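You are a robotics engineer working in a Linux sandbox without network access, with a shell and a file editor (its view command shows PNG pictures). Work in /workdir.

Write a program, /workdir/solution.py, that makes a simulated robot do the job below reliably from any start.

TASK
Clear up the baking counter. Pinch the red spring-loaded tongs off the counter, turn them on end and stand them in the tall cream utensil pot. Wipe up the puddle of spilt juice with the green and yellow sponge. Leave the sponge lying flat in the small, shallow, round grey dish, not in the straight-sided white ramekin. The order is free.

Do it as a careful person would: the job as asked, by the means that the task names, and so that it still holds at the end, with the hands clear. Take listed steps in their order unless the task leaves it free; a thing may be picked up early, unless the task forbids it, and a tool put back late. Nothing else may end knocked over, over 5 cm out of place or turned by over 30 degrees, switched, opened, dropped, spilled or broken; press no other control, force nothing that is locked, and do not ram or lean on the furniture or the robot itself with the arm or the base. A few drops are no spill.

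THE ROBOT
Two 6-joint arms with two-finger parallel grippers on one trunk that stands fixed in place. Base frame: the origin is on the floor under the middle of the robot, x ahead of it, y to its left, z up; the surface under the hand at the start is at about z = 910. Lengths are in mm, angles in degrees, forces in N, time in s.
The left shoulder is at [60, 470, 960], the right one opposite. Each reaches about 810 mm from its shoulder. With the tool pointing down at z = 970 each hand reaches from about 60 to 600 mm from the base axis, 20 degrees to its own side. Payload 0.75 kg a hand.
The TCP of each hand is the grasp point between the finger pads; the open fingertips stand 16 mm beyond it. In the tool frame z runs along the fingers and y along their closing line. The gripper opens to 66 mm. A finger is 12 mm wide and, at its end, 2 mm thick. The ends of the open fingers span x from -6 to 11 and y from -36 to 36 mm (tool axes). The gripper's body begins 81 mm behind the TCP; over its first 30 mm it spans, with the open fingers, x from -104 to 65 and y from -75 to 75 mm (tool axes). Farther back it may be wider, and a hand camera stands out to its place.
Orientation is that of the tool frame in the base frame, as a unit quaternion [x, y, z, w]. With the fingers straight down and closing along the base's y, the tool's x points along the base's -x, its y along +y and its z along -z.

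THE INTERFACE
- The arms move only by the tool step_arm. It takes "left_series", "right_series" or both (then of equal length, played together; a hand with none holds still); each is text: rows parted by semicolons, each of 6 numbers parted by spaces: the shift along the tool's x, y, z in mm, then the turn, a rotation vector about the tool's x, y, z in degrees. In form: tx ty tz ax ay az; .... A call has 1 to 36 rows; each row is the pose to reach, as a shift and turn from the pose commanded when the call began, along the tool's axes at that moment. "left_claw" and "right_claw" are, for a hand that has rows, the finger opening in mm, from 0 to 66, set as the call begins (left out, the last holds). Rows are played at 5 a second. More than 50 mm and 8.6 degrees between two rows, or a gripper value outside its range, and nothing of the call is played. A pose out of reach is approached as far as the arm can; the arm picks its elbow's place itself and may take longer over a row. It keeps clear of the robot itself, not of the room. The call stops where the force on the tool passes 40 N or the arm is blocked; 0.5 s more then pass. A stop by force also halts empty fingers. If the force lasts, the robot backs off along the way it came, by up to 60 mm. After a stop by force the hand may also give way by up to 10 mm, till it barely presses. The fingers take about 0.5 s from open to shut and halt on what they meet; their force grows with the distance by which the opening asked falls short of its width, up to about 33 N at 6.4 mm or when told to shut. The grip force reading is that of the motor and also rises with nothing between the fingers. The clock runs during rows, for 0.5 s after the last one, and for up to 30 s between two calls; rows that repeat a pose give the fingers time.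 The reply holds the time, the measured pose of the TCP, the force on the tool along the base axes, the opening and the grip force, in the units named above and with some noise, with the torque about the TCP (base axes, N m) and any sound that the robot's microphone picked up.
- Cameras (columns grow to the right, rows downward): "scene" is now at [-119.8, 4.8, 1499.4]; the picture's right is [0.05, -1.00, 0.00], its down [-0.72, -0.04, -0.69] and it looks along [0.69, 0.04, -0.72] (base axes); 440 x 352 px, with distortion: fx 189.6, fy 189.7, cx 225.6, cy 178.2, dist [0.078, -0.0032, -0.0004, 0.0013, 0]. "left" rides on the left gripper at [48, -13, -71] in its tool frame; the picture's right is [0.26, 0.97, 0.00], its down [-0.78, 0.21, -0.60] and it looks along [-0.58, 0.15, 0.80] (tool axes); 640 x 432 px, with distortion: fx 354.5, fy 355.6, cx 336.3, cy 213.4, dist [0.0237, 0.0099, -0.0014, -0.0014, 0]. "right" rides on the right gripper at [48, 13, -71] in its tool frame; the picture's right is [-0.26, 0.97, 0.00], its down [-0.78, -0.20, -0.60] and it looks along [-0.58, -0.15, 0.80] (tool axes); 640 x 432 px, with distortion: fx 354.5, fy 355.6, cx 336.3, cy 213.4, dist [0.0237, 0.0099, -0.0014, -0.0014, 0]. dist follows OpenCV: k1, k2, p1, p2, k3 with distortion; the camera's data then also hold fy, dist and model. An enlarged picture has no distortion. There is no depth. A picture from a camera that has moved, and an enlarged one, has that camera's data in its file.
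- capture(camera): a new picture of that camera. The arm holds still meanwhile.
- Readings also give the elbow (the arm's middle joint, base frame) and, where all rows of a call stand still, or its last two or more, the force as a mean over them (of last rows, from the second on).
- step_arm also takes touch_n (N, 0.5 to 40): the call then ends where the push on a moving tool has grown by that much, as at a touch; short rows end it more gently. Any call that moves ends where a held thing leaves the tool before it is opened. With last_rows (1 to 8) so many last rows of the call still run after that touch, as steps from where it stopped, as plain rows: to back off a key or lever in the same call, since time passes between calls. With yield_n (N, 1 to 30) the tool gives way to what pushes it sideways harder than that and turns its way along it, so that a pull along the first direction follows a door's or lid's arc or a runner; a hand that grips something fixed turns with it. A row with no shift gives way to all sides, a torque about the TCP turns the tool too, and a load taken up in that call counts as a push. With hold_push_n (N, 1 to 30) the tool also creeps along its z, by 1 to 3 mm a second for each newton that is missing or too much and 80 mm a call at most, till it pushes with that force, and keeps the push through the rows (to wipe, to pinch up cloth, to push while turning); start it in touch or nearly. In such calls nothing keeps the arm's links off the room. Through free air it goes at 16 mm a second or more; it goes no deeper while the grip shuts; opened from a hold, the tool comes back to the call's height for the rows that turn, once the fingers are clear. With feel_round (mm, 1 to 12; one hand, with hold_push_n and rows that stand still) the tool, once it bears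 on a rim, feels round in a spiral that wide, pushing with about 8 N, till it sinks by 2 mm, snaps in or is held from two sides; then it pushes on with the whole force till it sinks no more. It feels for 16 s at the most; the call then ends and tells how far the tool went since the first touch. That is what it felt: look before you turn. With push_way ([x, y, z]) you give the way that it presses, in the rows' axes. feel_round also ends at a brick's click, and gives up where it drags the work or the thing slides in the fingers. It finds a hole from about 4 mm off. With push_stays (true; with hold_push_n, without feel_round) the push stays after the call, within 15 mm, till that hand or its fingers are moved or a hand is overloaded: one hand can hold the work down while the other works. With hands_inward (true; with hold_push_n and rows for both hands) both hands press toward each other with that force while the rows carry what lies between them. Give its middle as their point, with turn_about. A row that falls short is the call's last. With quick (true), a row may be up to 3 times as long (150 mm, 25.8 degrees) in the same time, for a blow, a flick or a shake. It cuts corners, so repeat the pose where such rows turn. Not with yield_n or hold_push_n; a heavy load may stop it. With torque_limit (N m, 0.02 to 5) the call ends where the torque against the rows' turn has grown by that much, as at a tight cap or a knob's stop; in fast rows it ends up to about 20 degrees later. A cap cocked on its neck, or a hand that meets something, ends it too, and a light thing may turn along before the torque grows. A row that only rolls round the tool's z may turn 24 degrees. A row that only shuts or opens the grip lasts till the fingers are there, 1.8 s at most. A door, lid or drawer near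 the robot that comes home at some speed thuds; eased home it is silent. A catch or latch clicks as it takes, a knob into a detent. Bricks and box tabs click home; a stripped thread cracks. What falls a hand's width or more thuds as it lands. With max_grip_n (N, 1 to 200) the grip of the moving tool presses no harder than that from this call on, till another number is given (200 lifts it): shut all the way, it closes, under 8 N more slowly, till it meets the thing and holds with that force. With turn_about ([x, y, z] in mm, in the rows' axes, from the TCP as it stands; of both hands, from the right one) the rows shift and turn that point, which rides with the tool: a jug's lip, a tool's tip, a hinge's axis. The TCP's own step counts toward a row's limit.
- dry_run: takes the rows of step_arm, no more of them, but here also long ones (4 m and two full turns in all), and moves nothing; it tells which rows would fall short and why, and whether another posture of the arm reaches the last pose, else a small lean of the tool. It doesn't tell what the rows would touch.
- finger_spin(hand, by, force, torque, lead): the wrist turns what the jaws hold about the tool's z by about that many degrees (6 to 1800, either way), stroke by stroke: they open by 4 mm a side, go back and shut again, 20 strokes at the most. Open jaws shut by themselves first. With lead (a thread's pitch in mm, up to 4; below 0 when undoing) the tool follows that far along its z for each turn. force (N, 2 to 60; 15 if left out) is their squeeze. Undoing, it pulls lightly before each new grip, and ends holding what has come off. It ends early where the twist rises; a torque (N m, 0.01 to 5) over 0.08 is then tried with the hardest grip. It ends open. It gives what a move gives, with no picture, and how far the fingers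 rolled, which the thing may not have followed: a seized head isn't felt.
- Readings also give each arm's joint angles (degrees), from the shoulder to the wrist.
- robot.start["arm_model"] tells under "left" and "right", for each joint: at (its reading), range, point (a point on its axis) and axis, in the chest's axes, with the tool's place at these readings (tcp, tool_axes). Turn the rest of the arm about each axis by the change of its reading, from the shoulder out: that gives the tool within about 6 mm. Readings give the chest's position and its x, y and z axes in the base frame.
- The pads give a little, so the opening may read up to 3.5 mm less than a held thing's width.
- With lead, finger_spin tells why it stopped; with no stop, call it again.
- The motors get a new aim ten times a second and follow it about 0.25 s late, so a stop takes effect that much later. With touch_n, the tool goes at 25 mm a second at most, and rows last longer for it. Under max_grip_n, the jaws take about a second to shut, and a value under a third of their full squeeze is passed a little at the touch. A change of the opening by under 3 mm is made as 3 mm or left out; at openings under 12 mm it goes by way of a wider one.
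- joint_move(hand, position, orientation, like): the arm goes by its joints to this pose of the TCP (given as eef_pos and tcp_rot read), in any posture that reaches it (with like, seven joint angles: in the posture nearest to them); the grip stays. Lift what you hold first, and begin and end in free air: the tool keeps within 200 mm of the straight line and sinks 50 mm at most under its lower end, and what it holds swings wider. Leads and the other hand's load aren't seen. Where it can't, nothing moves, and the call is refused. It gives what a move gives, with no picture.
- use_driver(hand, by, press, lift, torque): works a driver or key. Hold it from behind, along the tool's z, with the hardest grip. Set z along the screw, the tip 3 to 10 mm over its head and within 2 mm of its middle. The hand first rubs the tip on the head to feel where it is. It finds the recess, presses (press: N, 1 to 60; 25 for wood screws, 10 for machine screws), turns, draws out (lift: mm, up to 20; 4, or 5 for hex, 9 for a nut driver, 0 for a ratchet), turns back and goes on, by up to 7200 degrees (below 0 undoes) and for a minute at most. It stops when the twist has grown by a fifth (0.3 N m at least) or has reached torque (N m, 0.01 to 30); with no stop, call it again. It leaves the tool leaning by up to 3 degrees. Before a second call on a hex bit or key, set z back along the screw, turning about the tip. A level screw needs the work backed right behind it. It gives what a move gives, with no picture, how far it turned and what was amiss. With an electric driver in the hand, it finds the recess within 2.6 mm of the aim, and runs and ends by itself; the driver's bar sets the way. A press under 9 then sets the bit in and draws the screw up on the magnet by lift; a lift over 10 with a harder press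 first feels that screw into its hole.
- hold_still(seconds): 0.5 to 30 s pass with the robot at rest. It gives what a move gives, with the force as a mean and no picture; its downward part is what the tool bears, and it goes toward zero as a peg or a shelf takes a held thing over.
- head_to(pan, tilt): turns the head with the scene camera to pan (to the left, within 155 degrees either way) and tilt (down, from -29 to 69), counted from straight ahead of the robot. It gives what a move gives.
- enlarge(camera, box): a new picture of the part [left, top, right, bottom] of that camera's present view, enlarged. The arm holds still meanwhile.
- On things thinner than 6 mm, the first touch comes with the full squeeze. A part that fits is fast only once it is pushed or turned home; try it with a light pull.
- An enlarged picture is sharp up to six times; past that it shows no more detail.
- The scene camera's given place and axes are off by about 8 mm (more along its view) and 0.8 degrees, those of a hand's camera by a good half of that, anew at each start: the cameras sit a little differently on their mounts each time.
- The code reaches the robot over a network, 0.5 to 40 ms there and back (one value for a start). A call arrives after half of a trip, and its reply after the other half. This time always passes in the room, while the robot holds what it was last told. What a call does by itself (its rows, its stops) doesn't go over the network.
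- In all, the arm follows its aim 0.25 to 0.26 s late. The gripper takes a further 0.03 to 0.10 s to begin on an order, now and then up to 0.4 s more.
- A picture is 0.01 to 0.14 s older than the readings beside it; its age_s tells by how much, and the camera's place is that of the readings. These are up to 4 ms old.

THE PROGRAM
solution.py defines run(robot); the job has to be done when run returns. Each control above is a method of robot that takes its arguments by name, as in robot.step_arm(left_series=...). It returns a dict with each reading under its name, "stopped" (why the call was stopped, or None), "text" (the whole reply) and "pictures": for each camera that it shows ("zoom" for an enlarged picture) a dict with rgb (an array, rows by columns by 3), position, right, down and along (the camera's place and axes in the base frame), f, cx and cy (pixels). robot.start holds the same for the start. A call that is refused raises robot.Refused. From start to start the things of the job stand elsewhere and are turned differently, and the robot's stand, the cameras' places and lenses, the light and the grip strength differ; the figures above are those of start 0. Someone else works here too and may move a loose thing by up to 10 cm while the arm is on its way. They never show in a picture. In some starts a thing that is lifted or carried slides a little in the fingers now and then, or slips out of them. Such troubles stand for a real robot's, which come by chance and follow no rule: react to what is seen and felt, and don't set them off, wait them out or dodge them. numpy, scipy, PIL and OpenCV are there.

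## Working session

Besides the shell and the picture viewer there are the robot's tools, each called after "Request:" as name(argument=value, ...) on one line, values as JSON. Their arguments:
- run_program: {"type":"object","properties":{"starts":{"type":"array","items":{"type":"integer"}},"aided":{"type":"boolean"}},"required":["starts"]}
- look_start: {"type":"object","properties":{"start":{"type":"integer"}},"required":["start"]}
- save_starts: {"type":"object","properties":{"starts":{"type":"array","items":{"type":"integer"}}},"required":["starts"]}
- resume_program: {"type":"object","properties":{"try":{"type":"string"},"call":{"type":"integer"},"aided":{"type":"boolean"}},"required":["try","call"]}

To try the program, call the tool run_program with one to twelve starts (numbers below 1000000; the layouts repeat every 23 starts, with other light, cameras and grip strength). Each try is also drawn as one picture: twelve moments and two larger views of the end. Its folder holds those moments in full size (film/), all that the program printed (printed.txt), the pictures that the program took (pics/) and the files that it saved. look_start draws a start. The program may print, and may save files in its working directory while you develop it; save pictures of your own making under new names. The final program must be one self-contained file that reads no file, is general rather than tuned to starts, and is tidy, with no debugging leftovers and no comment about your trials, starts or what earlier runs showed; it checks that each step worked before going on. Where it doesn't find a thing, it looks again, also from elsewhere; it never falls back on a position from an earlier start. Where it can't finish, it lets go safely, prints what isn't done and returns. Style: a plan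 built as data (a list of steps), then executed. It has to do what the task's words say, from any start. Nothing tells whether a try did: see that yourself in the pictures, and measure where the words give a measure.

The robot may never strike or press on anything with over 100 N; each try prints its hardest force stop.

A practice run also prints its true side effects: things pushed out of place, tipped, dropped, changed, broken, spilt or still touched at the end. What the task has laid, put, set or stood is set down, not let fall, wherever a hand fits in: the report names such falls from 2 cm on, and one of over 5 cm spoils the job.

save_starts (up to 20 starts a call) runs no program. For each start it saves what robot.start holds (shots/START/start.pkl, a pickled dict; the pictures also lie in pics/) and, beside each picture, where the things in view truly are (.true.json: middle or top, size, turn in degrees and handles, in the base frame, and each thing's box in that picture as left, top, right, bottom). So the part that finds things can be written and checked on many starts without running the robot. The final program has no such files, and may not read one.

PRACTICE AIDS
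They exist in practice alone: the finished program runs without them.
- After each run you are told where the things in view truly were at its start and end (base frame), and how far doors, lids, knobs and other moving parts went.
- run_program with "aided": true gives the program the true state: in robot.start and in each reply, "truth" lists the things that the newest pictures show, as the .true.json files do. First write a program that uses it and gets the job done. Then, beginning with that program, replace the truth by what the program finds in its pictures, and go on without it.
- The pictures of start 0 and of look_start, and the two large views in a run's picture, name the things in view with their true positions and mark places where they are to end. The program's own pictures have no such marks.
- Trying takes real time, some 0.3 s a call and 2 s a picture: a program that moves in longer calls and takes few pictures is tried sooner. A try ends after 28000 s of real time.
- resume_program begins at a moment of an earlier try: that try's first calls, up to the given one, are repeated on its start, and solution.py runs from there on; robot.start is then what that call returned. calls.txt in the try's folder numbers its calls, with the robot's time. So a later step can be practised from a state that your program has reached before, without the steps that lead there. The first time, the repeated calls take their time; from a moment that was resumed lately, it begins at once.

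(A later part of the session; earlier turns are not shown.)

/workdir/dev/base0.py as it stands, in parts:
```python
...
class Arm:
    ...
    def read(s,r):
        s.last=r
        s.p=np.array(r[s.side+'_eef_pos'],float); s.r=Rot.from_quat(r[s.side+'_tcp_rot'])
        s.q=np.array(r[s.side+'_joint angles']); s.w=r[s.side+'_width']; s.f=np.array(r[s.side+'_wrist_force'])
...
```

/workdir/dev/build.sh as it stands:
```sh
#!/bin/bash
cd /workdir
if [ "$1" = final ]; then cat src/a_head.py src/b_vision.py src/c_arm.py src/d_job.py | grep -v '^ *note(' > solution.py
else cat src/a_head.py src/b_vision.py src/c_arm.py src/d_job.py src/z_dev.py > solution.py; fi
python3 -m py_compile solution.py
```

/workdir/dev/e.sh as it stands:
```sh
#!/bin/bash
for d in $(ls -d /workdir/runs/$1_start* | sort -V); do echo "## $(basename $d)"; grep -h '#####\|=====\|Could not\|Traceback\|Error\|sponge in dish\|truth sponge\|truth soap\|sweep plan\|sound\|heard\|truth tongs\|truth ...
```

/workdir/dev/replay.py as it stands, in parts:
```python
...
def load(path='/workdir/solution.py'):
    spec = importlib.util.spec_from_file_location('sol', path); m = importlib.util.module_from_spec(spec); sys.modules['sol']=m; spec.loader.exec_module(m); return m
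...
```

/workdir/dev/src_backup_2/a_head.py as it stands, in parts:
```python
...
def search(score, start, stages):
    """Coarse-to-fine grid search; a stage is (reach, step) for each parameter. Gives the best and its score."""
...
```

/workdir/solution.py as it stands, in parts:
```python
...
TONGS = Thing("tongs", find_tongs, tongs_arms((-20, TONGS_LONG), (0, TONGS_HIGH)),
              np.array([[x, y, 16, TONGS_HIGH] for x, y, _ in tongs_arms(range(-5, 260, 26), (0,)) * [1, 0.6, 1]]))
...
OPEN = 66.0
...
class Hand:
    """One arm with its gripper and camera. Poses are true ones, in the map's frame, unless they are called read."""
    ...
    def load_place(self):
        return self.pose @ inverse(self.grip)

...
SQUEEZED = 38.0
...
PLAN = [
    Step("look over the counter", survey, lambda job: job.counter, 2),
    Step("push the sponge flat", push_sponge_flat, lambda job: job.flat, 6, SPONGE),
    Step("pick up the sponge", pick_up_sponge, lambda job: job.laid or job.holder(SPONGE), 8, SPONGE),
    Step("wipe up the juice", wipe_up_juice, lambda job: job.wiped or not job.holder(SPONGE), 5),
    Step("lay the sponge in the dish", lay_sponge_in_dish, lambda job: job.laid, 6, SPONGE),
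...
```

View /workdir/runs/032_start1/film.png

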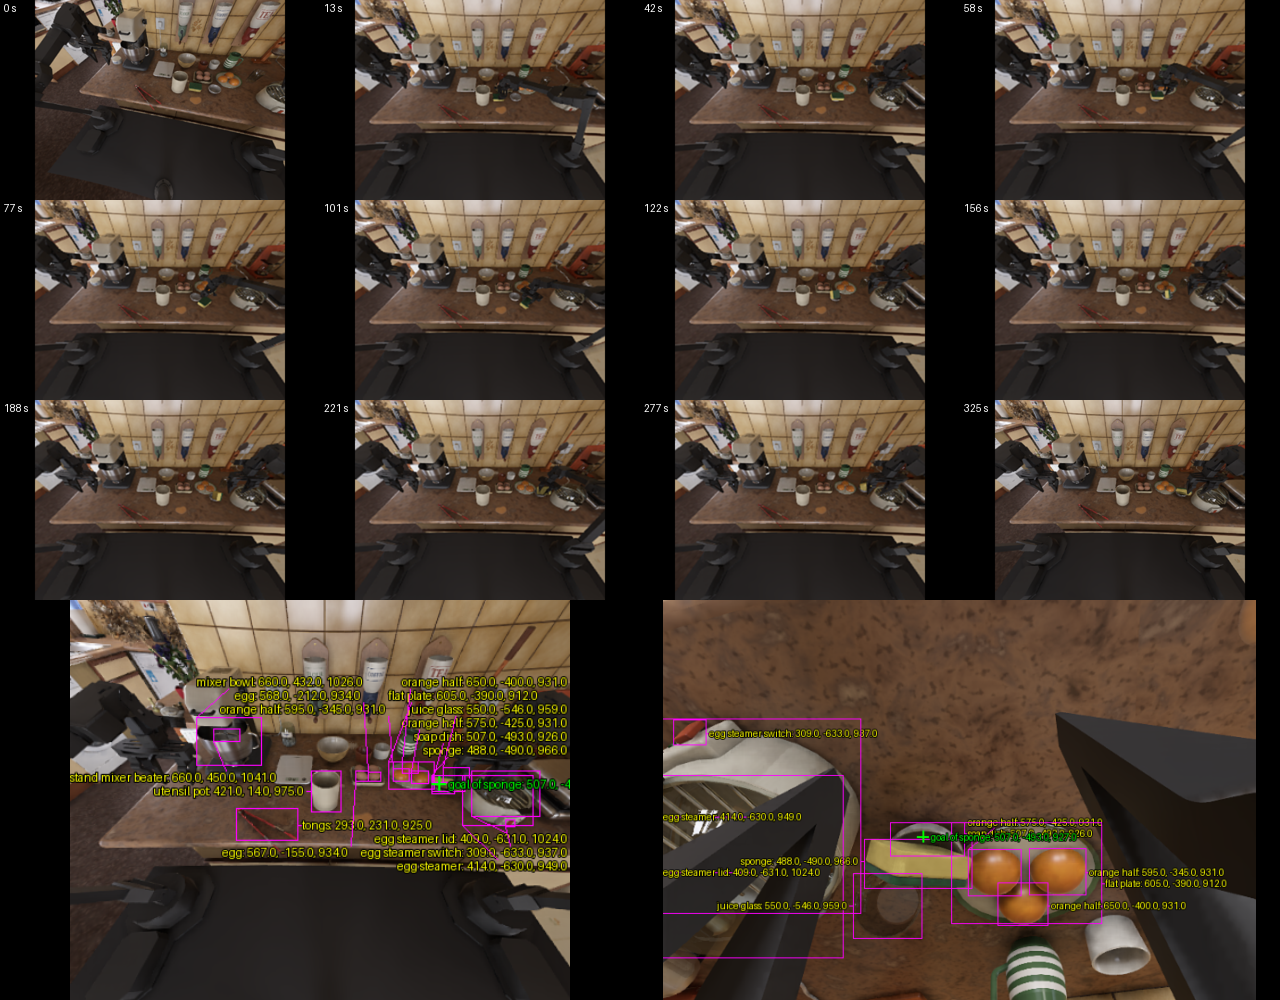

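```bash
cd /workdir; cat dev/c.sh; echo; sed -n '/cycle 1/,/does not lie flat/p' runs/032_start1/printed.txt | grep -v "^   left\|cheapest" | cut -c1-170 | sed -n '18,70p'
```

```text
#!/bin/bash
# compact log: dev/c.sh RUNDIR from to
grep -v '^\.\.\.\|cheapest\|sponge fit\|^travel\|^ *$' /workdir/runs/$1/printed.txt | sed 's/^play //; s/ right / /; s/ left \([0-9]\)/ L \1/' | tr -s ' ' | awk -v a=$2 -v b=$3 '/^[0-9]+ /{n=$1} /^ #[0-9]+/{n=substr($1,2)+0} n>=a && n<=b { if ($1=="left") {sub(/ *left/,""); split($0,q," "); printf " left %s %s %s", q[1],q[2],q[3]} else printf "\n%s",$0 }' | cut -c1-170; echo

   sponge fit [ 359.  -312.7  131. ] 0.81
   sponge fit [ 387.9 -331.8  130.8] 1.0
find sponge [ 387.9 -331.8  910. ] 130.8 moved inf
===== pick up the sponge
   sponge fit [ 359.1 -312.7  130.9] 0.78
   sponge fit [ 387.7 -331.7  130.7] 1.0
find sponge [ 387.7 -331.7  910. ] 130.7 moved 0.3
sponge plan (180, 0, -1)
travel (0, 0, (0, 0, 0))
play 70 right 11 -> [ 396.7 -326.7 1019.8] lag [1.7 1.9 0.6] f [-13.5, -7.0, -4.9] w 65.5 0.1 
look right error [-15.6  -8.1   1.5   0.2   1.6  -3.5] at [ 396.  -325.1 1021.1]
   sponge fit [ 387.5 -303.4  130.7] 0.72
   sponge fit [ 387.9 -332.7  130.9] 1.0
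find sponge [ 387.9 -332.7  910. ] 130.9 moved 1.2
play 72 right 5 -> [ 399.6 -327.1  978.2] lag [-2.4 -2.2 -2.7] f [2.8, 2.0, 6.7] w 65.5 0.1 
look right error [-15.9  -8.1   1.8   0.1   1.6  -3.5] at [ 399.3 -327.1  978.5]
   sponge fit [ 410.1 -293.6   40.7] 0.67
   sponge fit [ 410.1 -293.9   40.7] 0.67
   sponge fit [ 387.8 -333.3  131.5] 1.0
find sponge [ 387.8 -333.3  910. ] 131.5 moved 1.1
play 74 right 5 -> [ 398.3 -330.   958.1] lag [-2.5 -1.7 -3.6] f [2.1, 2.0, 7.6] w 65.5 0.1 
play 75 right 3 -> [ 389.8 -335.   949.9] lag [-1.7 -1.3 10.1] f [17.2, 9.4, 1.3] w 65.5 0.2 
play 76 right 2 -> [ 390.9 -335.3  953.6] lag [ 1.2  0.8 14.9] f [0.0, 0.2, -8.9] w 65.5 0.0 
play 77 right 10 -> [ 384.2 -341.2  954. ] lag [-1.6 -0.8  7. ] f [15.2, 6.8, 2.4] w 65.5 0.5 
play 78 right 3 -> [ 382.2 -343.   948.5] lag [-1.5 -0.2  5.5] f [14.3, 7.5, 2.6] w 65.5 0.1 
play 79 right 3 -> [ 382.9 -342.1  941.4] lag [-2.5 -0.5 -7.2] f [2.4, 1.2, 10.7] w 65.5 0.1 
play 80 right 2 -> [ 381.  -343.1  936.6] lag [-2.6 -0.1 -5.6] f [-1.1, -0.4, 7.6] w 65.5 0.2 
play 81 right 5 -> [ 380.1 -343.8  936.1] lag [-1.7  0.6 -5.1] f [-0.3, -0.6, 7.2] w 39.0 7.3 
play 82 right 5 -> [ 380.7 -343.5  960.8] lag [ 0.8  1.6 11.9] f [-0.2, 0.0, 0.9] w 39.8 6.0 stopped in row 5 (right hand): the held thing left the tool; the commanded po
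play 83 right 2 -> [ 380.4 -343.6  960.5] lag [-0.7 -0.4  0.6] f [9.7, 3.8, 3.5] w 39.8 5.7 
===== lay the sponge in the dish
   #84 truth sponge [394.0, -336.0, 943.0] None None 972.0 None
   #84 truth soap dish [456.0, -256.0, 926.0] -114.0 0 None [910.0, 942.0]
find dish [ 439.8 -262.8  910. ] 0.0 moved 8.3
travel (40, 40, (0, 0, 0))
play 85 right 9 -> [ 441.8 -266.   986.3] lag [-1.3  1.5 -6.5] f [3.3, 0.8, 6.7] w 39.8 5.7 
   #86 truth sponge [455.0, -260.0, 970.0] None None 998.0 None
   held sponge [-5.7  2.4 -7.1] 0.53
   dish shows [ 0.2 -0.4] 1.0
play 87 right 3 -> [ 429.1 -250.7  984.5] lag [-2.4  2.1  9.5] f [19.1, 10.5, 3.4] w 39.8 5.6 
play 88 right 6 -> [ 427.6 -249.4  971.5] lag [-0.4  2.2 -7.1] f [3.9, 0.8, 7.9] w 39.8 6.0 
play 89 right 3 -> [ 427.6 -248.8  970. ] lag [-0.4  1.6 -5.6] f [3.8, 2.0, 5.5] w 65.5 0.0 
play 90 right 2 -> [ 427.5 -250.   971.3] lag [ 2.9  0.9 -1.4] f [-14.9, -7.8, -4.7] w 65.5 0.0 
play 91 right 9 -> [ 389.3 -209.   972.7] lag [-1.2 -0.2 10.2] f [15.7, 11.1, 1.3] w 65.5 0.0 
play 92 right 3 -> [ 388.9 -208.9  972.5] lag [-0.8 -0.3 10.4] f [15.7, 11.3, 2.3] w 37.8 0.0 
play 93 right 7 -> [ 389.4 -209.  1027. ] lag [ 0.  -2.2 14.8] f [-1.2, 0.3, -9.0] w 37.8 0.0 
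play 94 right 3 -> [ 389.4 -208.9 1027.6] lag [ 0.  -2.3 14.2] f [3.5, 3.5, -5.2] w 65.5 0.1 
   #95 truth sponge [451.0, -251.0, 964.0] None None 1011.0 None
   #95 truth soap dish [452.0, -260.0, 926.0] -141.0 0 None [910.0, 942.0]
look right error [-12.9 -11.4   1.2   0.3   2.   -3.5] at [ 392.4 -212.2 1027. ]
   sponge fit [ 442.3 -229.1  156.8] 0.41
   sponge fit [ 442.7 -232.4  157.3] 0.51
   sponge fit [ 446.8 -250.2  -22. ] 0.53
```

```bash
cd /workdir; grep -B8 "fingers do not have" runs/032_start6/printed.txt runs/032_start13/printed.txt -h | cut -c1-260; grep -h "left the tool" runs/*/printed.txt | wc -l;  grep -c "left the tool" runs/*/printed.txt | grep -v ":0"
```

```text
play 88 right 3 -> [ 422.1 -354.8  964.7] lag [ 1.4  1.7 11.5] f [1.7, 0.7, -8.4] w 66.0 0.0 
   left [ 0.8  1.3  3.   0.2 -0.9 -0.2]
play 89 right 10 -> [ 407.7 -293.9  966.1] lag [-0.8  0.7  7.9] f [15.1, 1.9, -1.3] w 66.0 0.0 
   left [-0.7  0.   1.6  0.2 -0.4  0.1]
play 90 right 3 -> [ 407.1 -293.5  967.5] lag [-0.2  0.3  6.5] f [13.7, 2.5, -0.6] w 38.2 2.8 
play 91 right 5 -> [ 406.9 -293.4  967.5] lag [-0.   0.2  6.5] f [12.9, 0.5, -0.7] w 38.2 2.7 
play 92 right 5 -> [ 405.9 -293.6  986.3] lag [ 1.1  0.3 15. ] f [0.3, 0.4, 0.0] w 38.2 2.3 stopped in row 4 (right hand): the held thing left the tool; the commanded pose is now the measured one
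   left [ 1.   0.2  6.2  0.1 -0.4 -0.1]
Could not lay the sponge in the dish the fingers do not have the sponge
--
   left [ 1.4 -2.   1.4 -0.3 -0.3 -0.1]
play 207 right 10 -> [ 487.1 -278.7  952.4] lag [-1.8  0.2 11.4] f [17.3, 7.2, 1.3] w 66.0 0.1 
   left [ 0.4 -1.3 -0.1 -0.3 -0.  -0.3]
play 208 right 5 -> [ 484.7 -277.3  948.5] lag [-0.8  0.2  9.4] f [14.7, 6.2, 2.0] w 66.0 0.1 
   left [ 1.  -0.4 -2.  -0.1  0.  -0.1]
play 209 right 4 -> [ 485.  -276.9  936.3] lag [-0.8 -0.9 -5.2] f [2.5, 1.6, 5.9] w 66.0 0.1 
   left [ 0.7 -0.8  0.2  0.  -0.2  0.2]
play 210 right 5 -> [ 484.9 -277.3  935.1] lag [-0.7 -0.5 -4. ] f [2.6, 1.1, 5.1] w 37.9 0.2 
Could not pick up the sponge the fingers do not have the sponge
54
runs/010_start0/printed.txt:2
runs/015_start3/printed.txt:3
runs/015_start4/printed.txt:1
runs/015_start5/printed.txt:1
runs/015_start6/printed.txt:1
runs/019_start4/printed.txt:2
runs/019_start6/printed.txt:1
runs/027_start11/printed.txt:1
runs/027_start13/printed.txt:1
runs/027_start9/printed.txt:2
runs/028_start14/printed.txt:1
runs/028_start15/printed.txt:1
runs/028_start16/printed.txt:1
runs/028_start17/printed.txt:1
runs/028_start18/printed.txt:2
runs/029_start21/printed.txt:1
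runs/029_start24/printed.txt:1
runs/029_start25/printed.txt:4
runs/030_start0/printed.txt:2
runs/030_start13/printed.txt:1
runs/030_start4/printed.txt:2
runs/030_start9/printed.txt:1
runs/031_start0/printed.txt:1
runs/031_start13/printed.txt:1
runs/031_start27/printed.txt:1
runs/031_start28/printed.txt:2
runs/031_start29/printed.txt:1
runs/031_start30/printed.txt:1
runs/031_start31/printed.txt:1
runs/031_start9/printed.txt:1
runs/032_start1/printed.txt:1
runs/032_start13/printed.txt:7
runs/032_start18/printed.txt:3
runs/032_start6/printed.txt:1
```

```bash
cd /workdir; python3 - <<'E'
import glob,re
for d in sorted(glob.glob('runs/02[789]_*')+glob.glob('runs/031_*')):
    L=open(d+'/printed.txt').read().split('\n'); out=[]; t=None
    for l in L:
        m=re.search(r'truth sponge \[(.*?)\] None None (\S+)',l)
        if m: c=[float(x) for x in m.group(1).split(',')]; t=float(m.group(2))-c[2]
        if l.startswith('wiped:') and not out: out.append(f'w{t:.0f}')
        if 'held sponge' in l: out.append(f'h{t:.0f}/{l.split()[-1]}')
    print(d[5:8]+d[14:],*out,end=' | ')
E
```

```text
02710 w17 h18/0.36 | 02711 w17 h17/0.8 | 02712 w19 h19/0.82 | 02713 w18 h18/0.73 | 0274 w18 h18/0.84 | 0277 w18 h18/0.79 | 0278 w18 h18/0.71 | 0279 w17 h17/0.71 h18/0.7 | 02812 w18 h17/0.71 | 02814 w21 h21/0.72 h20/0.81 | 02815 w17 h17/0.74 | 02816 w19 h18/0.75 | 02817 w17 h18/0.74 | 02818 w17 h17/0.79 | 0290 w17 h17/0.75 | 02919 w17 h17/0.8 | 02920 w16 h17/0.74 | 02921 w19 h18/0.75 | 02922 w16 h17/0.74 | 02924 w17 h18/0.8 | 02925 w18 h17/0.74 | 02926 w18 h17/0.7 | 0310 w17 h17/0.85 | 03113 w18 h18/0.78 | 03127 w16 h16/0.82 | 03128 w20 h19/0.85 | 03129 w17 h17/0.75 | 03130 w19 h19/0.76 | 03131 w18 h18/0.77 | 0319 w18 h17/0.81 | 
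```

```bash
cd /workdir; cat > dev/exp_drop.py <<'E'

_play = Hand.play
DROP = {}
def play(self, aims, claw=None):
    if self.load and self.load.name in DROP and claw is None:
        DROP[self.load.name] -= len(aims)
        left = DROP[self.load.name]
        if left < 0:
            del DROP[self.load.name]
            part = aims[:len(aims) + left]
            if part: _play(self, part)
            print("##### DROP", self.load.name, np.round(self.load_place[:3, 3]), np.round(self.load_place[:3, 0], 2))
            keep = 4 if self.load is TONGS else SQUEEZED
            _play(self, [self.aim] * 3, claw=OPEN); _play(self, [self.aim] * 3, claw=keep)
            self.aim = self.read
            return "the held thing left the tool"
    return _play(self, aims, claw)
Hand.play = play
_run0 = _run
def _run(robot):
    rng = np.random.default_rng(int(abs(sum(robot.start["pictures"]["scene"]["position"])) * 10))
    DROP["tongs"] = int(rng.uniform(4, 34))
    PLAN[1:6] = []
    _run0(robot)
E
bash dev/build.sh; cat dev/exp_drop.py >> solution.py; python3 -m py_compile solution.py; sed -n '/pinch the tongs/,$p' runs/031_start9/printed.txt | grep "^play\|=====" | cut -c1-130
```

```text
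===== pinch the tongs
play 66 left 27 -> [ 358.8  240.3 1028.7] lag [ 2.2 -2.4  0.8] f [-13.9, 9.4, -5.4] w 66.0 0.1 
play 68 left 6 -> [347.6 233.1 975.8] lag [-1.5 -2.2 -4. ] f [2.6, -0.9, 6.5] w 66.0 0.1 
play 70 left 7 -> [338.7 224.4 931.7] lag [-2.8 -1.4 -3.8] f [5.9, -1.1, 12.6] w 66.0 0.0 
play 71 left 5 -> [337.8 224.2 931.5] lag [-1.9 -1.2 -3.6] f [-0.6, 1.8, 8.7] w 11.9 28.7 
play 72 left 6 -> [339.  226.3 969.3] lag [ 0.1 -2.4 15.8] f [-0.2, 0.9, -10.5] w 11.9 28.9 
===== turn the tongs on end
play 73 left 36 -> [ 385.7   44.5 1229.4] lag [ 0.2 -0.3  8.6] f [-14.0, 13.4, -13.1] w 11.9 29.2 
play 74 left 10 -> [ 390.9   25.9 1237.5] lag [-8.3  8.8 23.4] f [19.0, -14.9, 7.8] w 11.9 29.1 
===== stand the tongs in the pot
play 76 left 3 -> [ 388.4   39.1 1236.7] lag [-7.5  9.7 27.7] f [-0.9, -0.7, -12.2] w 11.9 29.0 
play 77 left 3 -> [ 388.8   40.6 1218.5] lag [-5.1  8.4 21.5] f [14.3, -12.4, 5.3] w 11.9 29.0 
play 78 left 3 -> [ 390.4   41.2 1203.4] lag [-5.4  6.9 19.6] f [17.1, -13.1, 6.0] w 11.9 28.7 
play 79 left 6 -> [ 391.5   40.3 1166.1] lag [ 1.6  1.  -0.3] f [-0.1, -0.5, 4.3] w 11.9 29.1 
play 80 left 5 -> [ 392.1   40.4 1135.9] lag [ 0.8  1.  -0.2] f [1.9, 0.1, 4.5] w 11.9 28.9 
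play 81 left 3 -> [ 391.8   40.9 1119.8] lag [ 0.7  0.4 -0.2] f [3.3, -0.8, 6.4] w 11.9 29.3 
play 82 left 2 -> [ 391.    40.5 1107.8] lag [-0.6  0.4 -0.1] f [0.8, -2.3, 4.9] w 11.9 28.8 
play 83 left 2 -> [ 389.7   40.9 1100.8] lag [-0.3 -0.2 -0.9] f [3.4, -0.9, 6.6] w 11.9 29.1 
play 84 left 2 -> [ 391.    40.2 1093.6] lag [ 0.6  0.7 -0.1] f [1.2, 0.5, 5.0] w 11.9 28.9 
play 85 left 2 -> [ 390.7   41.2 1089. ] lag [-0.4  0.   1.9] f [4.0, -2.5, 5.0] w 11.9 28.9 
play 86 left 2 -> [ 390.2   40.3 1087.8] lag [-0.8  0.  -6. ] f [0.2, -1.3, 7.3] w 11.9 28.9 
play 87 left 2 -> [ 390.1   40.2 1087.8] lag [ -1.2   0.1 -11.9] f [2.4, -1.3, 11.0] w 11.9 29.1 
play 89 left 2 -> [ 390.8   39.6 1087.9] lag [ 1.4 -2.  -0.1] f [-7.1, 6.8, 3.2] w 11.9 29.0 
play 90 left 3 -> [ 391.1   39.3 1087.9] lag [ 1.1 -1.7 -0.1] f [-7.4, 7.5, 0.8] w 26.8 2.5 
play 91 left 3 -> [ 391.3   39.1 1087.6] lag [ 0.9 -1.5  0.2] f [-7.7, 5.3, 0.9] w 38.3 1.8 
play 92 left 3 -> [ 391.6   38.8 1087. ] lag [ 0.6 -1.2  0.8] f [-6.1, 4.6, 0.6] w 52.4 0.0 
play 93 left 3 -> [ 391.6   38.8 1086.8] lag [ 0.6 -1.2  1. ] f [-3.7, 4.9, 2.3] w 66.0 0.2 
play 94 left 11 -> [ 390.6  134.9 1124.1] lag [-4.4  3.8 12. ] f [15.4, -10.2, 1.1] w 66.0 0.1 
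===== clear the hands and check the work
play 96 left 22 -> [ 276.6  399.5 1144.2] lag [-2.5  1.9  6. ] f [2.0, -2.4, -9.6] w 66.0 0.0 
```

Request:
run_program(starts=[2,5,11,13,17,21], aided=true)

```text
start 2: the program ran to its end; ended at 75 s after 59 calls; force stops 0; side effects: cubby sponge was laid on the spill, not wiped over it; picture: runs/033_start2/film.png
truly, at the start (base frame, mm): tongs middle [431.0, 282.0, 925.0], turned 107.0 degrees; utensil pot middle [388.0, 14.0, 975.0], turned -157.0 degrees; sponge middle [542.0, -131.0, 926.0]; soap dish middle [417.0, -312.0, 926.0], turned 137.0 degrees; egg steamer lid middle [526.0, -630.0, 1024.0], turned to -0.0 degrees (shut 0.0, open 95.0); egg steamer middle [531.0, -630.0, 949.0], turned -90.0 degrees; orange half middle [675.0, -425.0, 931.0], turned -90.0 degrees
truly, at the end (base frame, mm): tongs middle [376.0, 15.0, 1049.0], turned -180.0 degrees; utensil pot middle [388.0, 14.0, 975.0], turned -157.0 degrees; sponge middle [542.0, -131.0, 926.0]; soap dish middle [417.0, -312.0, 926.0], turned 137.0 degrees; egg steamer lid middle [526.0, -630.0, 1024.0], turned to -0.0 degrees (shut 0.0, open 95.0); egg steamer middle [531.0, -630.0, 949.0], turned -90.0 degrees; orange half middle [675.0, -425.0, 931.0], turned -90.0 degrees
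truly, parts that move: egg steamer lid turns from 0 (shut) to 95 (open) degrees: -0 at the start, -0 to -0 on the way, -0 at the end; egg steamer switch turns from 0 (shut) to 16 (open) degrees: 0 at the start, 0 to 0 on the way, 0 at the end; kitchen scale tare button slides from 0 (shut) to 2 (open) mm: -0 at the start, -0 to -0 on the way, -0 at the end; utensil drawer slides from 0 (shut) to 359 (open) mm: 0 at the start, 0 to 0 on the way, 0 at the end; stand mixer beater turns from 0 (shut) to 180 (open) degrees: 0 at the start, 0 to 0 on the way, 0 at the end

start 5: the program ran to its end; ended at 39 s after 54 calls; force stops 0; side effects: cubby sponge was laid on the spill, not wiped over it; picture: runs/033_start5/film.png
truly, at the start (base frame, mm): tongs middle [359.0, 255.0, 925.0], turned 115.0 degrees; utensil pot middle [479.0, 12.0, 975.0], turned 175.0 degrees; sponge middle [484.0, -141.0, 926.0]; soap dish middle [337.0, -281.0, 926.0], turned 160.0 degrees; egg steamer lid middle [476.0, -630.0, 1024.0], turned to -0.0 degrees (shut 0.0, open 95.0); egg steamer switch middle [377.0, -618.0, 937.0], turned to 0.0 degrees (shut 0.0, open 16.0); egg steamer middle [481.0, -630.0, 949.0], turned -90.0 degrees; orange half middle [625.0, -425.0, 931.0], turned -90.0 degrees; stand mixer beater middle [710.0, 450.0, 1041.0], turned to 0.0 degrees (shut 0.0, open 180.0); mixer bowl middle [710.0, 432.0, 1026.0], turned -90.0 degrees; orange half middle [645.0, -345.0, 931.0], turned -90.0 degrees; flat plate middle [655.0, -390.0, 912.0], turned -90.0 degrees; juice glass middle [680.0, -560.0, 953.0], turned -90.0 degrees
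truly, at the end (base frame, mm): tongs middle [461.0, 13.0, 1049.0], turned 140.0 degrees; utensil pot middle [479.0, 12.0, 975.0], turned 175.0 degrees; sponge middle [484.0, -141.0, 926.0]; soap dish middle [337.0, -281.0, 926.0], turned 160.0 degrees; egg steamer lid middle [476.0, -630.0, 1024.0], turned to -0.0 degrees (shut 0.0, open 95.0); egg steamer switch middle [377.0, -618.0, 937.0], turned to 0.0 degrees (shut 0.0, open 16.0); egg steamer middle [481.0, -630.0, 949.0], turned -90.0 degrees; orange half middle [625.0, -425.0, 931.0], turned -90.0 degrees; orange half middle [645.0, -345.0, 931.0], turned -90.0 degrees; flat plate middle [655.0, -390.0, 912.0], turned -90.0 degrees; juice glass middle [680.0, -560.0, 953.0], turned -90.0 degrees
truly, parts that move: egg steamer lid turns from 0 (shut) to 95 (open) degrees: -0 at the start, -0 to -0 on the way, -0 at the end; egg steamer switch turns from 0 (shut) to 16 (open) degrees: 0 at the start, 0 to 0 on the way, 0 at the end; stand mixer beater turns from 0 (shut) to 180 (open) degrees: 0 at the start, 0 to 0 on the way, 0 at the end; kitchen scale tare button slides from 0 (shut) to 2 (open) mm: -0 at the start, -0 to -0 on the way, -0 at the end; utensil drawer slides from 0 (shut) to 359 (open) mm: 0 at the start, 0 to 0 on the way, 0 at the end

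start 11: the program ran to its end; ended at 78 s after 57 calls; force stops 0; side effects: cubby sponge was laid on the spill, not wiped over it; picture: runs/033_start11/film.png
truly, at the start (base frame, mm): tongs middle [342.0, 331.0, 925.0], turned -81.0 degrees; utensil pot middle [430.0, 5.0, 975.0], turned 82.0 degrees; sponge middle [406.0, -222.0, 926.0]; soap dish middle [373.0, -324.0, 926.0], turned -106.0 degrees; egg steamer lid middle [426.0, -630.0, 1024.0], turned to -0.0 degrees (shut 0.0, open 95.0); egg steamer switch middle [327.0, -618.0, 937.0], turned to 0.0 degrees (shut 0.0, open 16.0); egg steamer middle [431.0, -630.0, 949.0], turned -90.0 degrees; orange half middle [575.0, -425.0, 931.0], turned -90.0 degrees; stand mixer beater middle [660.0, 450.0, 1041.0], turned to 0.0 degrees (shut 0.0, open 180.0); mixer bowl middle [660.0, 432.0, 1026.0], turned -90.0 degrees; orange half middle [595.0, -345.0, 931.0], turned -90.0 degrees; flat plate middle [605.0, -390.0, 912.0], turned -90.0 degrees; juice glass middle [630.0, -560.0, 953.0], turned -90.0 degrees; orange half middle [650.0, -400.0, 931.0], turned -90.0 degrees; egg middle [568.0, -212.0, 934.0], turned -176.0 degrees; stand mixer head middle [741.0, 450.0, 1196.0], turned to -0.0 degrees (shut 0.0, open 50.0)
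truly, at the end (base frame, mm): tongs middle [422.0, 6.0, 1049.0], turned -84.0 degrees; utensil pot middle [430.0, 5.0, 975.0], turned 82.0 degrees; sponge middle [406.0, -222.0, 926.0]; soap dish middle [373.0, -324.0, 926.0], turned -106.0 degrees; egg steamer lid middle [426.0, -630.0, 1024.0], turned to -0.0 degrees (shut 0.0, open 95.0); egg steamer switch middle [327.0, -618.0, 937.0], turned to 0.0 degrees (shut 0.0, open 16.0); egg steamer middle [431.0, -630.0, 949.0], turned -90.0 degrees; orange half middle [575.0, -425.0, 931.0], turned -90.0 degrees; orange half middle [595.0, -345.0, 931.0], turned -90.0 degrees; flat plate middle [605.0, -390.0, 912.0], turned -90.0 degrees; stand mixer beater middle [660.0, 450.0, 1041.0], turned to 0.0 degrees (shut 0.0, open 180.0); juice glass middle [630.0, -560.0, 953.0], turned -90.0 degrees; mixer bowl middle [660.0, 432.0, 1026.0], turned -90.0 degrees; orange half middle [650.0, -400.0, 931.0], turned -90.0 degrees; egg middle [568.0, -212.0, 934.0], turned -176.0 degrees; kitchen scale tare button middle [544.0, 115.0, 929.0], slid to -0.0 (shut 0.0, open 2.0)
truly, parts that move: egg steamer lid turns from 0 (shut) to 95 (open) degrees: -0 at the start, -0 to -0 on the way, -0 at the end; egg steamer switch turns from 0 (shut) to 16 (open) degrees: 0 at the start, 0 to 0 on the way, 0 at the end; stand mixer beater turns from 0 (shut) to 180 (open) degrees: 0 at the start, 0 to 0 on the way, 0 at the end; stand mixer head turns from 0 (shut) to 50 (open) degrees: -0 at the start, -0 to -0 on the way, -0 at the end; utensil drawer slides from 0 (shut) to 359 (open) mm: 0 at the start, 0 to 0 on the way, 0 at the end; kitchen scale tare button slides from 0 (shut) to 2 (open) mm: -0 at the start, -0 to -0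 on the way, -0 at the end

start 13: the program ran to its end; ended at 82 s after 58 calls; force stops 0; side effects: cubby sponge was laid on the spill, not wiped over it; picture: runs/033_start13/film.png
truly, at the start (base frame, mm): tongs middle [465.0, 302.0, 925.0], turned 113.0 degrees; utensil pot middle [463.0, -14.0, 975.0], turned -82.0 degrees; sponge middle [550.0, -197.0, 926.0]; soap dish middle [410.0, -344.0, 926.0], turned 129.0 degrees
truly, at the end (base frame, mm): tongs middle [444.0, -9.0, 1049.0], turned 91.0 degrees; utensil pot middle [463.0, -14.0, 975.0], turned -82.0 degrees; sponge middle [550.0, -197.0, 926.0]; soap dish middle [410.0, -344.0, 926.0], turned 129.0 degrees; egg steamer switch middle [427.0, -668.0, 937.0], turned to 0.0 degrees (shut 0.0, open 16.0); egg steamer lid middle [526.0, -680.0, 1024.0], turned to -0.0 degrees (shut 0.0, open 95.0); egg steamer middle [531.0, -680.0, 949.0], turned -90.0 degrees
truly, parts that move: egg steamer switch turns from 0 (shut) to 16 (open) degrees: 0 at the start, 0 to 0 on the way, 0 at the end; egg steamer lid turns from 0 (shut) to 95 (open) degrees: -0 at the start, -0 to -0 on the way, -0 at the end; stand mixer beater turns from 0 (shut) to 180 (open) degrees: 0 at the start, 0 to 0 on the way, 0 at the end; utensil drawer slides from 0 (shut) to 359 (open) mm: 0 at the start, 0 to 0 on the way, 0 at the end; stand mixer head turns from 0 (shut) to 50 (open) degrees: -0 at the start, -0 to -0 on the way, -0 at the end; stand mixer speed dial turns from 0 (shut) to 120 (open) degrees: 0 at the start, 0 to 0 on the way, 0 at the end; kitchen scale tare button slides from 0 (shut) to 2 (open) mm: -0 at the start, -0 to -0 on the way, -0 at the end

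start 17: the program ran to its end; ended at 88 s after 66 calls; force stops 0; side effects: cubby sponge was laid on the spill, not wiped over it; picture: runs/033_start17/film.png
truly, at the start (base frame, mm): tongs middle [353.0, 172.0, 925.0], turned 88.0 degrees; utensil pot middle [449.0, -34.0, 975.0], turned 178.0 degrees; sponge middle [494.0, -198.0, 926.0]; soap dish middle [420.0, -434.0, 926.0], turned 62.0 degrees; egg steamer lid middle [476.0, -680.0, 1024.0], turned to -0.0 degrees (shut 0.0, open 95.0); egg steamer switch middle [377.0, -668.0, 937.0], turned to 0.0 degrees (shut 0.0, open 16.0); egg steamer middle [481.0, -680.0, 949.0], turned -90.0 degrees; orange half middle [625.0, -475.0, 931.0], turned -90.0 degrees; orange half middle [645.0, -395.0, 931.0], turned -90.0 degrees; stand mixer beater middle [710.0, 400.0, 1041.0], turned to 0.0 degrees (shut 0.0, open 180.0); flat plate middle [655.0, -440.0, 912.0], turned -90.0 degrees; mixer bowl middle [710.0, 382.0, 1026.0], turned -90.0 degrees; egg middle [618.0, -262.0, 934.0], turned -176.0 degrees
truly, at the end (base frame, mm): tongs middle [429.0, -33.0, 1049.0], turned 52.0 degrees; utensil pot middle [449.0, -34.0, 975.0], turned 178.0 degrees; sponge middle [494.0, -198.0, 926.0]; soap dish middle [420.0, -434.0, 926.0], turned 62.0 degrees; egg steamer lid middle [476.0, -680.0, 1024.0], turned to -0.0 degrees (shut 0.0, open 95.0); egg steamer switch middle [377.0, -668.0, 937.0], turned to 0.0 degrees (shut 0.0, open 16.0); egg steamer middle [481.0, -680.0, 949.0], turned -90.0 degrees; orange half middle [625.0, -475.0, 931.0], turned -90.0 degrees; orange half middle [645.0, -395.0, 931.0], turned -90.0 degrees; flat plate middle [655.0, -440.0, 912.0], turned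 -90.0 degrees; egg middle [618.0, -262.0, 934.0], turned -176.0 degrees; stand mixer beater middle [710.0, 400.0, 1041.0], turned to 0.0 degrees (shut 0.0, open 180.0); mixer bowl middle [710.0, 382.0, 1026.0], turned -90.0 degrees
truly, parts that move: egg steamer lid turns from 0 (shut) to 95 (open) degrees: -0 at the start, -0 to -0 on the way, -0 at the end; egg steamer switch turns from 0 (shut) to 16 (open) degrees: 0 at the start, 0 to 0 on the way, 0 at the end; stand mixer beater turns from 0 (shut) to 180 (open) degrees: 0 at the start, 0 to 0 on the way, 0 at the end; kitchen scale tare button slides from 0 (shut) to 2 (open) mm: -0 at the start, -0 to -0 on the way, -0 at the end; utensil drawer slides from 0 (shut) to 359 (open) mm: 0 at the start, 0 to 0 on the way, 0 at the end

start 21: the program ran to its end; ended at 75 s after 60 calls; force stops 0; side effects: cubby sponge was laid on the spill, not wiped over it; picture: runs/033_start21/film.png
truly, at the start (base frame, mm): tongs middle [411.0, 394.0, 925.0], turned -167.0 degrees; utensil pot middle [354.0, 129.0, 975.0], turned -115.0 degrees; sponge middle [493.0, -81.0, 926.0]; soap dish middle [505.0, -316.0, 926.0], turned -166.0 degrees; egg steamer lid middle [476.0, -580.0, 1024.0], turned to -0.0 degrees (shut 0.0, open 95.0); egg steamer switch middle [377.0, -568.0, 937.0], turned to 0.0 degrees (shut 0.0, open 16.0); egg steamer middle [481.0, -580.0, 949.0], turned -90.0 degrees; orange half middle [625.0, -375.0, 931.0], turned -90.0 degrees; stand mixer beater middle [710.0, 500.0, 1041.0], turned to 0.0 degrees (shut 0.0, open 180.0); mixer bowl middle [710.0, 482.0, 1026.0], turned -90.0 degrees; juice glass middle [680.0, -510.0, 953.0], turned -90.0 degrees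; orange half middle [645.0, -295.0, 931.0], turned -90.0 degrees; flat plate middle [655.0, -340.0, 912.0], turned -90.0 degrees
truly, at the end (base frame, mm): tongs middle [342.0, 130.0, 1049.0], turned 124.0 degrees; utensil pot middle [354.0, 129.0, 975.0], turned -115.0 degrees; sponge middle [493.0, -81.0, 926.0]; soap dish middle [505.0, -316.0, 926.0], turned -166.0 degrees; egg steamer lid middle [476.0, -580.0, 1024.0], turned to -0.0 degrees (shut 0.0, open 95.0); egg steamer switch middle [377.0, -568.0, 937.0], turned to 0.0 degrees (shut 0.0, open 16.0); egg steamer middle [481.0, -580.0, 949.0], turned -90.0 degrees; orange half middle [625.0, -375.0, 931.0], turned -90.0 degrees; juice glass middle [680.0, -510.0, 953.0], turned -90.0 degrees; kitchen scale tare button middle [594.0, 165.0, 929.0], slid to -0.0 (shut 0.0, open 2.0); orange half middle [645.0, -295.0, 931.0], turned -90.0 degrees; flat plate middle [655.0, -340.0, 912.0], turned -90.0 degrees
truly, parts that move: egg steamer lid turns from 0 (shut) to 95 (open) degrees: -0 at the start, -0 to -0 on the way, -0 at the end; egg steamer switch turns from 0 (shut) to 16 (open) degrees: 0 at the start, 0 to 0 on the way, 0 at the end; stand mixer beater turns from 0 (shut) to 180 (open) degrees: 0 at the start, 0 to 0 on the way, -0 at the end; utensil drawer slides from 0 (shut) to 359 (open) mm: 0 at the start, 0 to 0 on the way, 0 at the end; stand mixer head turns from 0 (shut) to 50 (open) degrees: -0 at the start, -0 to -0 on the way, -0 at the end; stand mixer speed dial turns from 0 (shut) to 120 (open) degrees: 0 at the start, 0 to 0 on the way, 0 at the end; kitchen scale tare button slides from 0 (shut) to 2 (open) mm: -0 at the start, -0 to -0 on the way, -0 at the end
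```

```bash
cd /workdir; bash dev/e.sh 033 90 | sed 's/ #2 [^|]*|//g'; grep -h "tongs plan" runs/033*/printed.txt | tr '\n' '|'
```

```text
## 033_start2
look over counter|pinch tongs|turn tongs on end| #17 tongs [395, 14, 1215] 3 89 None [1079, 1352]|stand tongs in pot|
##### DROP tongs [ 394. -1. 1321.] [ 0. -0. -1.]|Could not stand tongs in pot: tongs do not go into pot.|turn tongs on end| #27 tongs [391, 16, 1206] -9 92 None [1069, 1343]|stand tongs in pot|Could not stand tongs in pot: tongs do not go into pot.|turn tongs on end| #34 tongs [388, 19, 1217] -6 91 None [1080, 1353]|stand tongs in pot| #49 tongs [395, 14, 1050] -7 91 None [913, 1187]| #56 tongs [376, 15, 1049] -180 90 None [914, 1183]|clear hands and check work|Not done: wipe up juice; lay sponge in dish.|
## 033_start5
look over counter|pinch tongs|turn tongs on end| #17 tongs [487, 21, 1215] 2 89 None [1079, 1352]|stand tongs in pot|
##### DROP tongs [ 496. 6. 1327.] [ 0. 0. -1.]| #20 ['heard: thud']|Could not stand tongs in pot: fingers do not have tongs.|pinch tongs| #25 tongs [461, 13, 1049] 140 90 None [914, 1183]|Could not pinch tongs: there is no way to reach tongs.|pinch tongs|Could not pinch tongs: there is no way to reach tongs.|pinch tongs|Could not pinch tongs: there is no way to reach tongs.|pinch tongs|Could not pinch tongs: there is no way to reach tongs.|pinch tongs|Could not pinch tongs: there is no way to reach tongs.|pinch tongs|clear hands and check work|Not done: wipe up juice; lay sponge in dish; stand tongs in pot.|
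## 033_start11
look over counter|pinch tongs|turn tongs on end|
##### DROP tongs [ 303. 388. 1025.] [ 0.5 -0.8 0.1]|Could not turn tongs on end: fingers do not have tongs.|pinch tongs| #21 tongs [369, 300, 925] -58 0 None [910, 940]|turn tongs on end| #31 tongs [441, 10, 1220] -27 93 None [1083, 1357]|stand tongs in pot| #47 tongs [435, 3, 1050] -17 92 None [913, 1187]| #54 tongs [422, 6, 1049] -84 90 None [914, 1183]|clear hands and check work|Not done: wipe up juice; lay sponge in dish.|
## 033_start13
look over counter|pinch tongs|turn tongs on end|
##### DROP tongs [ 526. 175. 1076.] [-0.3 0.9 -0.2]|Could not turn tongs on end: fingers do not have tongs.|pinch tongs| #23 tongs [483, 229, 925] 107 0 None [910, 940]|turn tongs on end| #36 tongs [466, -20, 1204] 8 89 None [1067, 1340]|stand tongs in pot| #48 tongs [458, -13, 1050] -18 93 None [913, 1187]| #55 tongs [444, -9, 1049] 91 90 None [914, 1183]|clear hands and check work|Not done: wipe up juice; lay sponge in dish.|
## 033_start17
look over counter|pinch tongs| #13 tongs [329, 79, 925] 97 0 None [910, 940]|
##### DROP tongs [358. -41. 945.] [-0.1 1. 0. ]|Could not pinch tongs: fingers do not have tongs.|pinch tongs| #29 tongs [337, 75, 925] 97 0 None [910, 940]|turn tongs on end| #43 tongs [444, -42, 1211] 3 89 None [1074, 1347]|stand tongs in pot| #56 tongs [447, -32, 1050] -6 91 None [913, 1187]| #63 tongs [429, -33, 1049] 52 90 None [914, 1183]|clear hands and check work|Not done: wipe up juice; lay sponge in dish.|
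## 033_start21
look over counter|pinch tongs|turn tongs on end|
##### DROP tongs [554. 450. 957.] [-1. -0.2 -0. ]|Could not turn tongs on end: fingers do not have tongs.|pinch tongs| #22 tongs [410, 379, 925] -168 0 None [910, 940]|turn tongs on end| #34 tongs [340, 119, 1205] -12 92 None [1068, 1341]| #36 tongs [340, 128, 1216] 7 90 None [1080, 1352]|stand tongs in pot| #50 tongs [346, 129, 1053] -11 92 None [917, 1189]| #57 tongs [342, 130, 1049] 124 90 None [914, 1183]|clear hands and check work|Not done: wipe up juice; lay sponge in dish.|
tongs plan left 0 15|tongs plan left 0 15|tongs plan left 0 8|tongs plan left 0 0|tongs plan left 0 8|tongs plan left 0 0|tongs plan left 0 0|tongs plan left 0 8|tongs plan left 180 15|tongs plan left 180 15|tongs plan left 0 8|
```

```bash
cd /workdir; bash dev/c.sh 033_start2 17 50 | cut -c1-150
```

```text
 #17 truth tongs [395.0, 14.0, 1215.0] 3.0 89 None [1079.0, 1352.0]
find pot [393.6 13.4 910. ] 0.0 moved 0.1
 held tongs [-9. -1. 0.5] 0.82
===== stand the tongs in the pot
18 L 3 -> [ 394.5 21.1 1218.1] lag [-7.4 8.2 21.9] f [17.6, -15.3, 5.4] w 11.9 25.7  left [-0.9 -0.3 1.7
19 L 1 -> [ 394.6 21.5 1211.5] lag [-7.2 7.5 18.6] f [16.5, -12.2, 5.5] w 11.9 25.4 
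##### DROP tongs [ 394. -1. 1321.] [ 0. -0. -1.]
20 L 3 -> [ 394.6 21.5 1210.7] lag [-7.2 7.5 19.4] f [-3.1, 2.3, -1.9] w 65.9 0.0 
21 L 3 -> [ 394.5 21.5 1210.2] lag [-7.1 7.5 19.9] f [-3.5, 2.2, -0.2] w 12.2 32.4  left [ -0.9 -0.7
22 L 3 -> [ 393.3 21.1 1200.6] lag [ 1. -1.5 -5.8] f [12.8, -8.9, 3.8] w 12.2 31.9  left [ 0.3 -0.3
lower 130 0.8
23 L 3 -> [ 391. 21.7 1187.4] lag [ 2.1 -1.9 -7.5] f [10.5, -8.6, 2.6] w 12.2 31.8  left [ 2.6 -0.9
lower 115 2.6
24 L 6 -> [ 388.9 24.1 1163.1] lag [ 5.6 -3.8 -18.3] f [4.0, -2.6, 4.9] w 12.2 31.5  left [ 4.7 -3.3
lower 80 13.3
25 L 9 -> [ 386.9 27.2 1247.1] lag [ 8.7 -7.3 -14.1] f [-16.7, 9.9, -10.2] w 12.2 32.1  left [ 6.7 -6.4
Could not stand the tongs in the pot: the tongs do not go into the pot.
===== turn the tongs on end
standing 0.0 (90, 0)
26 L 2 -> [ 390.2 25.4 1244.2] lag [ 8.5 -7.8 -14.6] f [-16.9, 11.0, -9.5] w 12.2 31.8  left [ 3.4 -4.6
 #27 truth tongs [391.0, 16.0, 1206.0] -9.0 92 None [1069.0, 1343.0]
find pot [390.9 13.5 910. ] 0.0 moved 2.7
 held tongs [12. -5. 0.] 0.89
===== stand the tongs in the pot
28 L 2 -> [ 391. 26.8 1228.2] lag [ 6.2 -3.8 -11.7] f [8.1, -8.3, 5.1] w 12.2 31.8  left [-0.1 -1. 3.6
29 L 3 -> [ 390.9 27. 1214. ] lag [ 5. -5.7 -15.2] f [7.2, -3.0, 5.4] w 12.2 32.1  left [-0. -1.2 -2.2
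lower 130 2.2
30 L 3 -> [ 389.7 26.8 1200.4] lag [ 5.8 -5.2 -16.3] f [5.9, -3.3, 6.2] w 12.2 31.8  left [ 1.2 -1.
lower 115 3.6
31 L 6 -> [ 389. 27. 1169.7] lag [ 5.5 -5.2 -20.6] f [3.3, -0.7, 6.1] w 12.2 32.0  left [ 1.9 -1.2
lower 80 7.9
32 L 12 -> [ 388.5 28. 1254.3] lag [ 7.5 -7.2 -13.9] f [-16.9, 12.1, -11.4] w 12.2 32.2  left [ 2.4 -2.2
Could not stand the tongs in the pot: the tongs do not go into the pot.
===== turn the tongs on end
standing 0.0 (90, 0)
33 L 2 -> [ 386.9 28.3 1254.9] lag [ 8.5 -6.9 -13.9] f [-15.7, 10.2, -12.8] w 12.2 32.3  left [ 4. -2.5
 #34 truth tongs [388.0, 19.0, 1217.0] -6.0 91 None [1080.0, 1353.0]
find pot [393.8 13.5 910. ] 0.0 moved 2.9
 held tongs [3. 0. 0.] 0.86
===== stand the tongs in the pot
35 L 3 -> [ 392.8 29.5 1242.2] lag [ 8.2 -7.3 -20.5] f [-0.2, 1.6, 4.4] w 12.2 32.3  left [ 1. -3.7
36 L 2 -> [ 394.4 29.7 1239.6] lag [ 6.2 -8.4 -20.5] f [2.7, 1.3, 3.5] w 12.2 32.2  left [-0.6 -3.9 -4.8
37 L 2 -> [ 391.5 28.4 1239.7] lag [ 5. -8.9 -10.4] f [-12.4, 9.5, -8.2] w 12.2 32.1  left [ 2.3 -2.6
38 L 5 -> [ 391.6 26.7 1217.7] lag [ 5.5 -7.1 -17.8] f [4.1, -2.0, 4.9] w 12.2 31.6  left [ 2.2 -0.9
lower 130 2.9
39 L 3 -> [ 390.7 26.5 1205.1] lag [ 8.2 -5.1 -20.2] f [2.0, -1.3, 5.9] w 12.2 31.8  left [ 3.1 -0.7
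lower 115 5.3
40 L 6 -> [ 391.2 26.9 1170.5] lag [ 6.8 -5. -20.7] f [2.7, -0.3, 6.0] w 12.2 32.2  left [ 2.6 -1.1
lower 80 5.7
41 L 5 -> [ 391.3 25.9 1140.4] lag [ 4.2 -3.7 -20.3] f [2.1, -1.7, 4.5] w 12.2 31.8  left [ 2.5 -0.1
lower 50 5.6
42 L 3 -> [ 392.4 25.9 1124.3] lag [ 5. -2.9 -20.6] f [2.2, -0.9, 5.1] w 12.2 32.2  left [ 1.4 -0.1
lower 34 5.5
43 L 3 -> [ 391.7 25.9 1112. ] lag [ 3.1 -3.3 -19.8] f [0.5, -0.6, 4.7] w 12.2 31.9  left [ 2.1 -0.1
lower 22 5.2
44 L 3 -> [ 391.8 25.1 1104.7] lag [ 3.1 -2.3 -20.5] f [2.5, -1.4, 5.7] w 12.2 31.8  left [ 2. 0.7
lower 14 5.9
45 L 3 -> [ 390.7 25.1 1097.8] lag [ 3. -2. -21.3] f [0.9, -1.8, 4.6] w 12.2 31.5  left [ 3.1 0.7
lower 8 5.0
46 L 2 -> [ 391.4 24.7 1092.6] lag [ 2.9 -1.8 -20.3] f [1.8, -2.0, 5.1] w 12.2 31.9  left [ 2.4 1.1
lower 2 5.8
47 L 3 -> [ 390.4 24.8 1087.6] lag [ 3.8 -1.8 -21.3] f [0.6, -1.9, 5.6] w 12.2 31.7  left [ 3.4 1.
lower -4 6.8
48 L 3 -> [ 391.4 24.5 1087.3] lag [ 3.2 -1.4 -27.2] f [0.0, -0.3, 7.6] w 12.2 31.7  left [ 2.4 1.3
lower -10 12.5
 #49 truth tongs [395.0, 14.0, 1050.0] -7.0 91 None [913.0, 1187.0]
find pot [388.9 13.5 910. ] 0.0 moved 4.9
50 L 2 -> [ 391.4 24.5 1087.3] lag [ 3.3 -1.4 -26. ] f [2.7, -1.2, 8.6] w 12.2 32.3  left [ 0. 0.
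```

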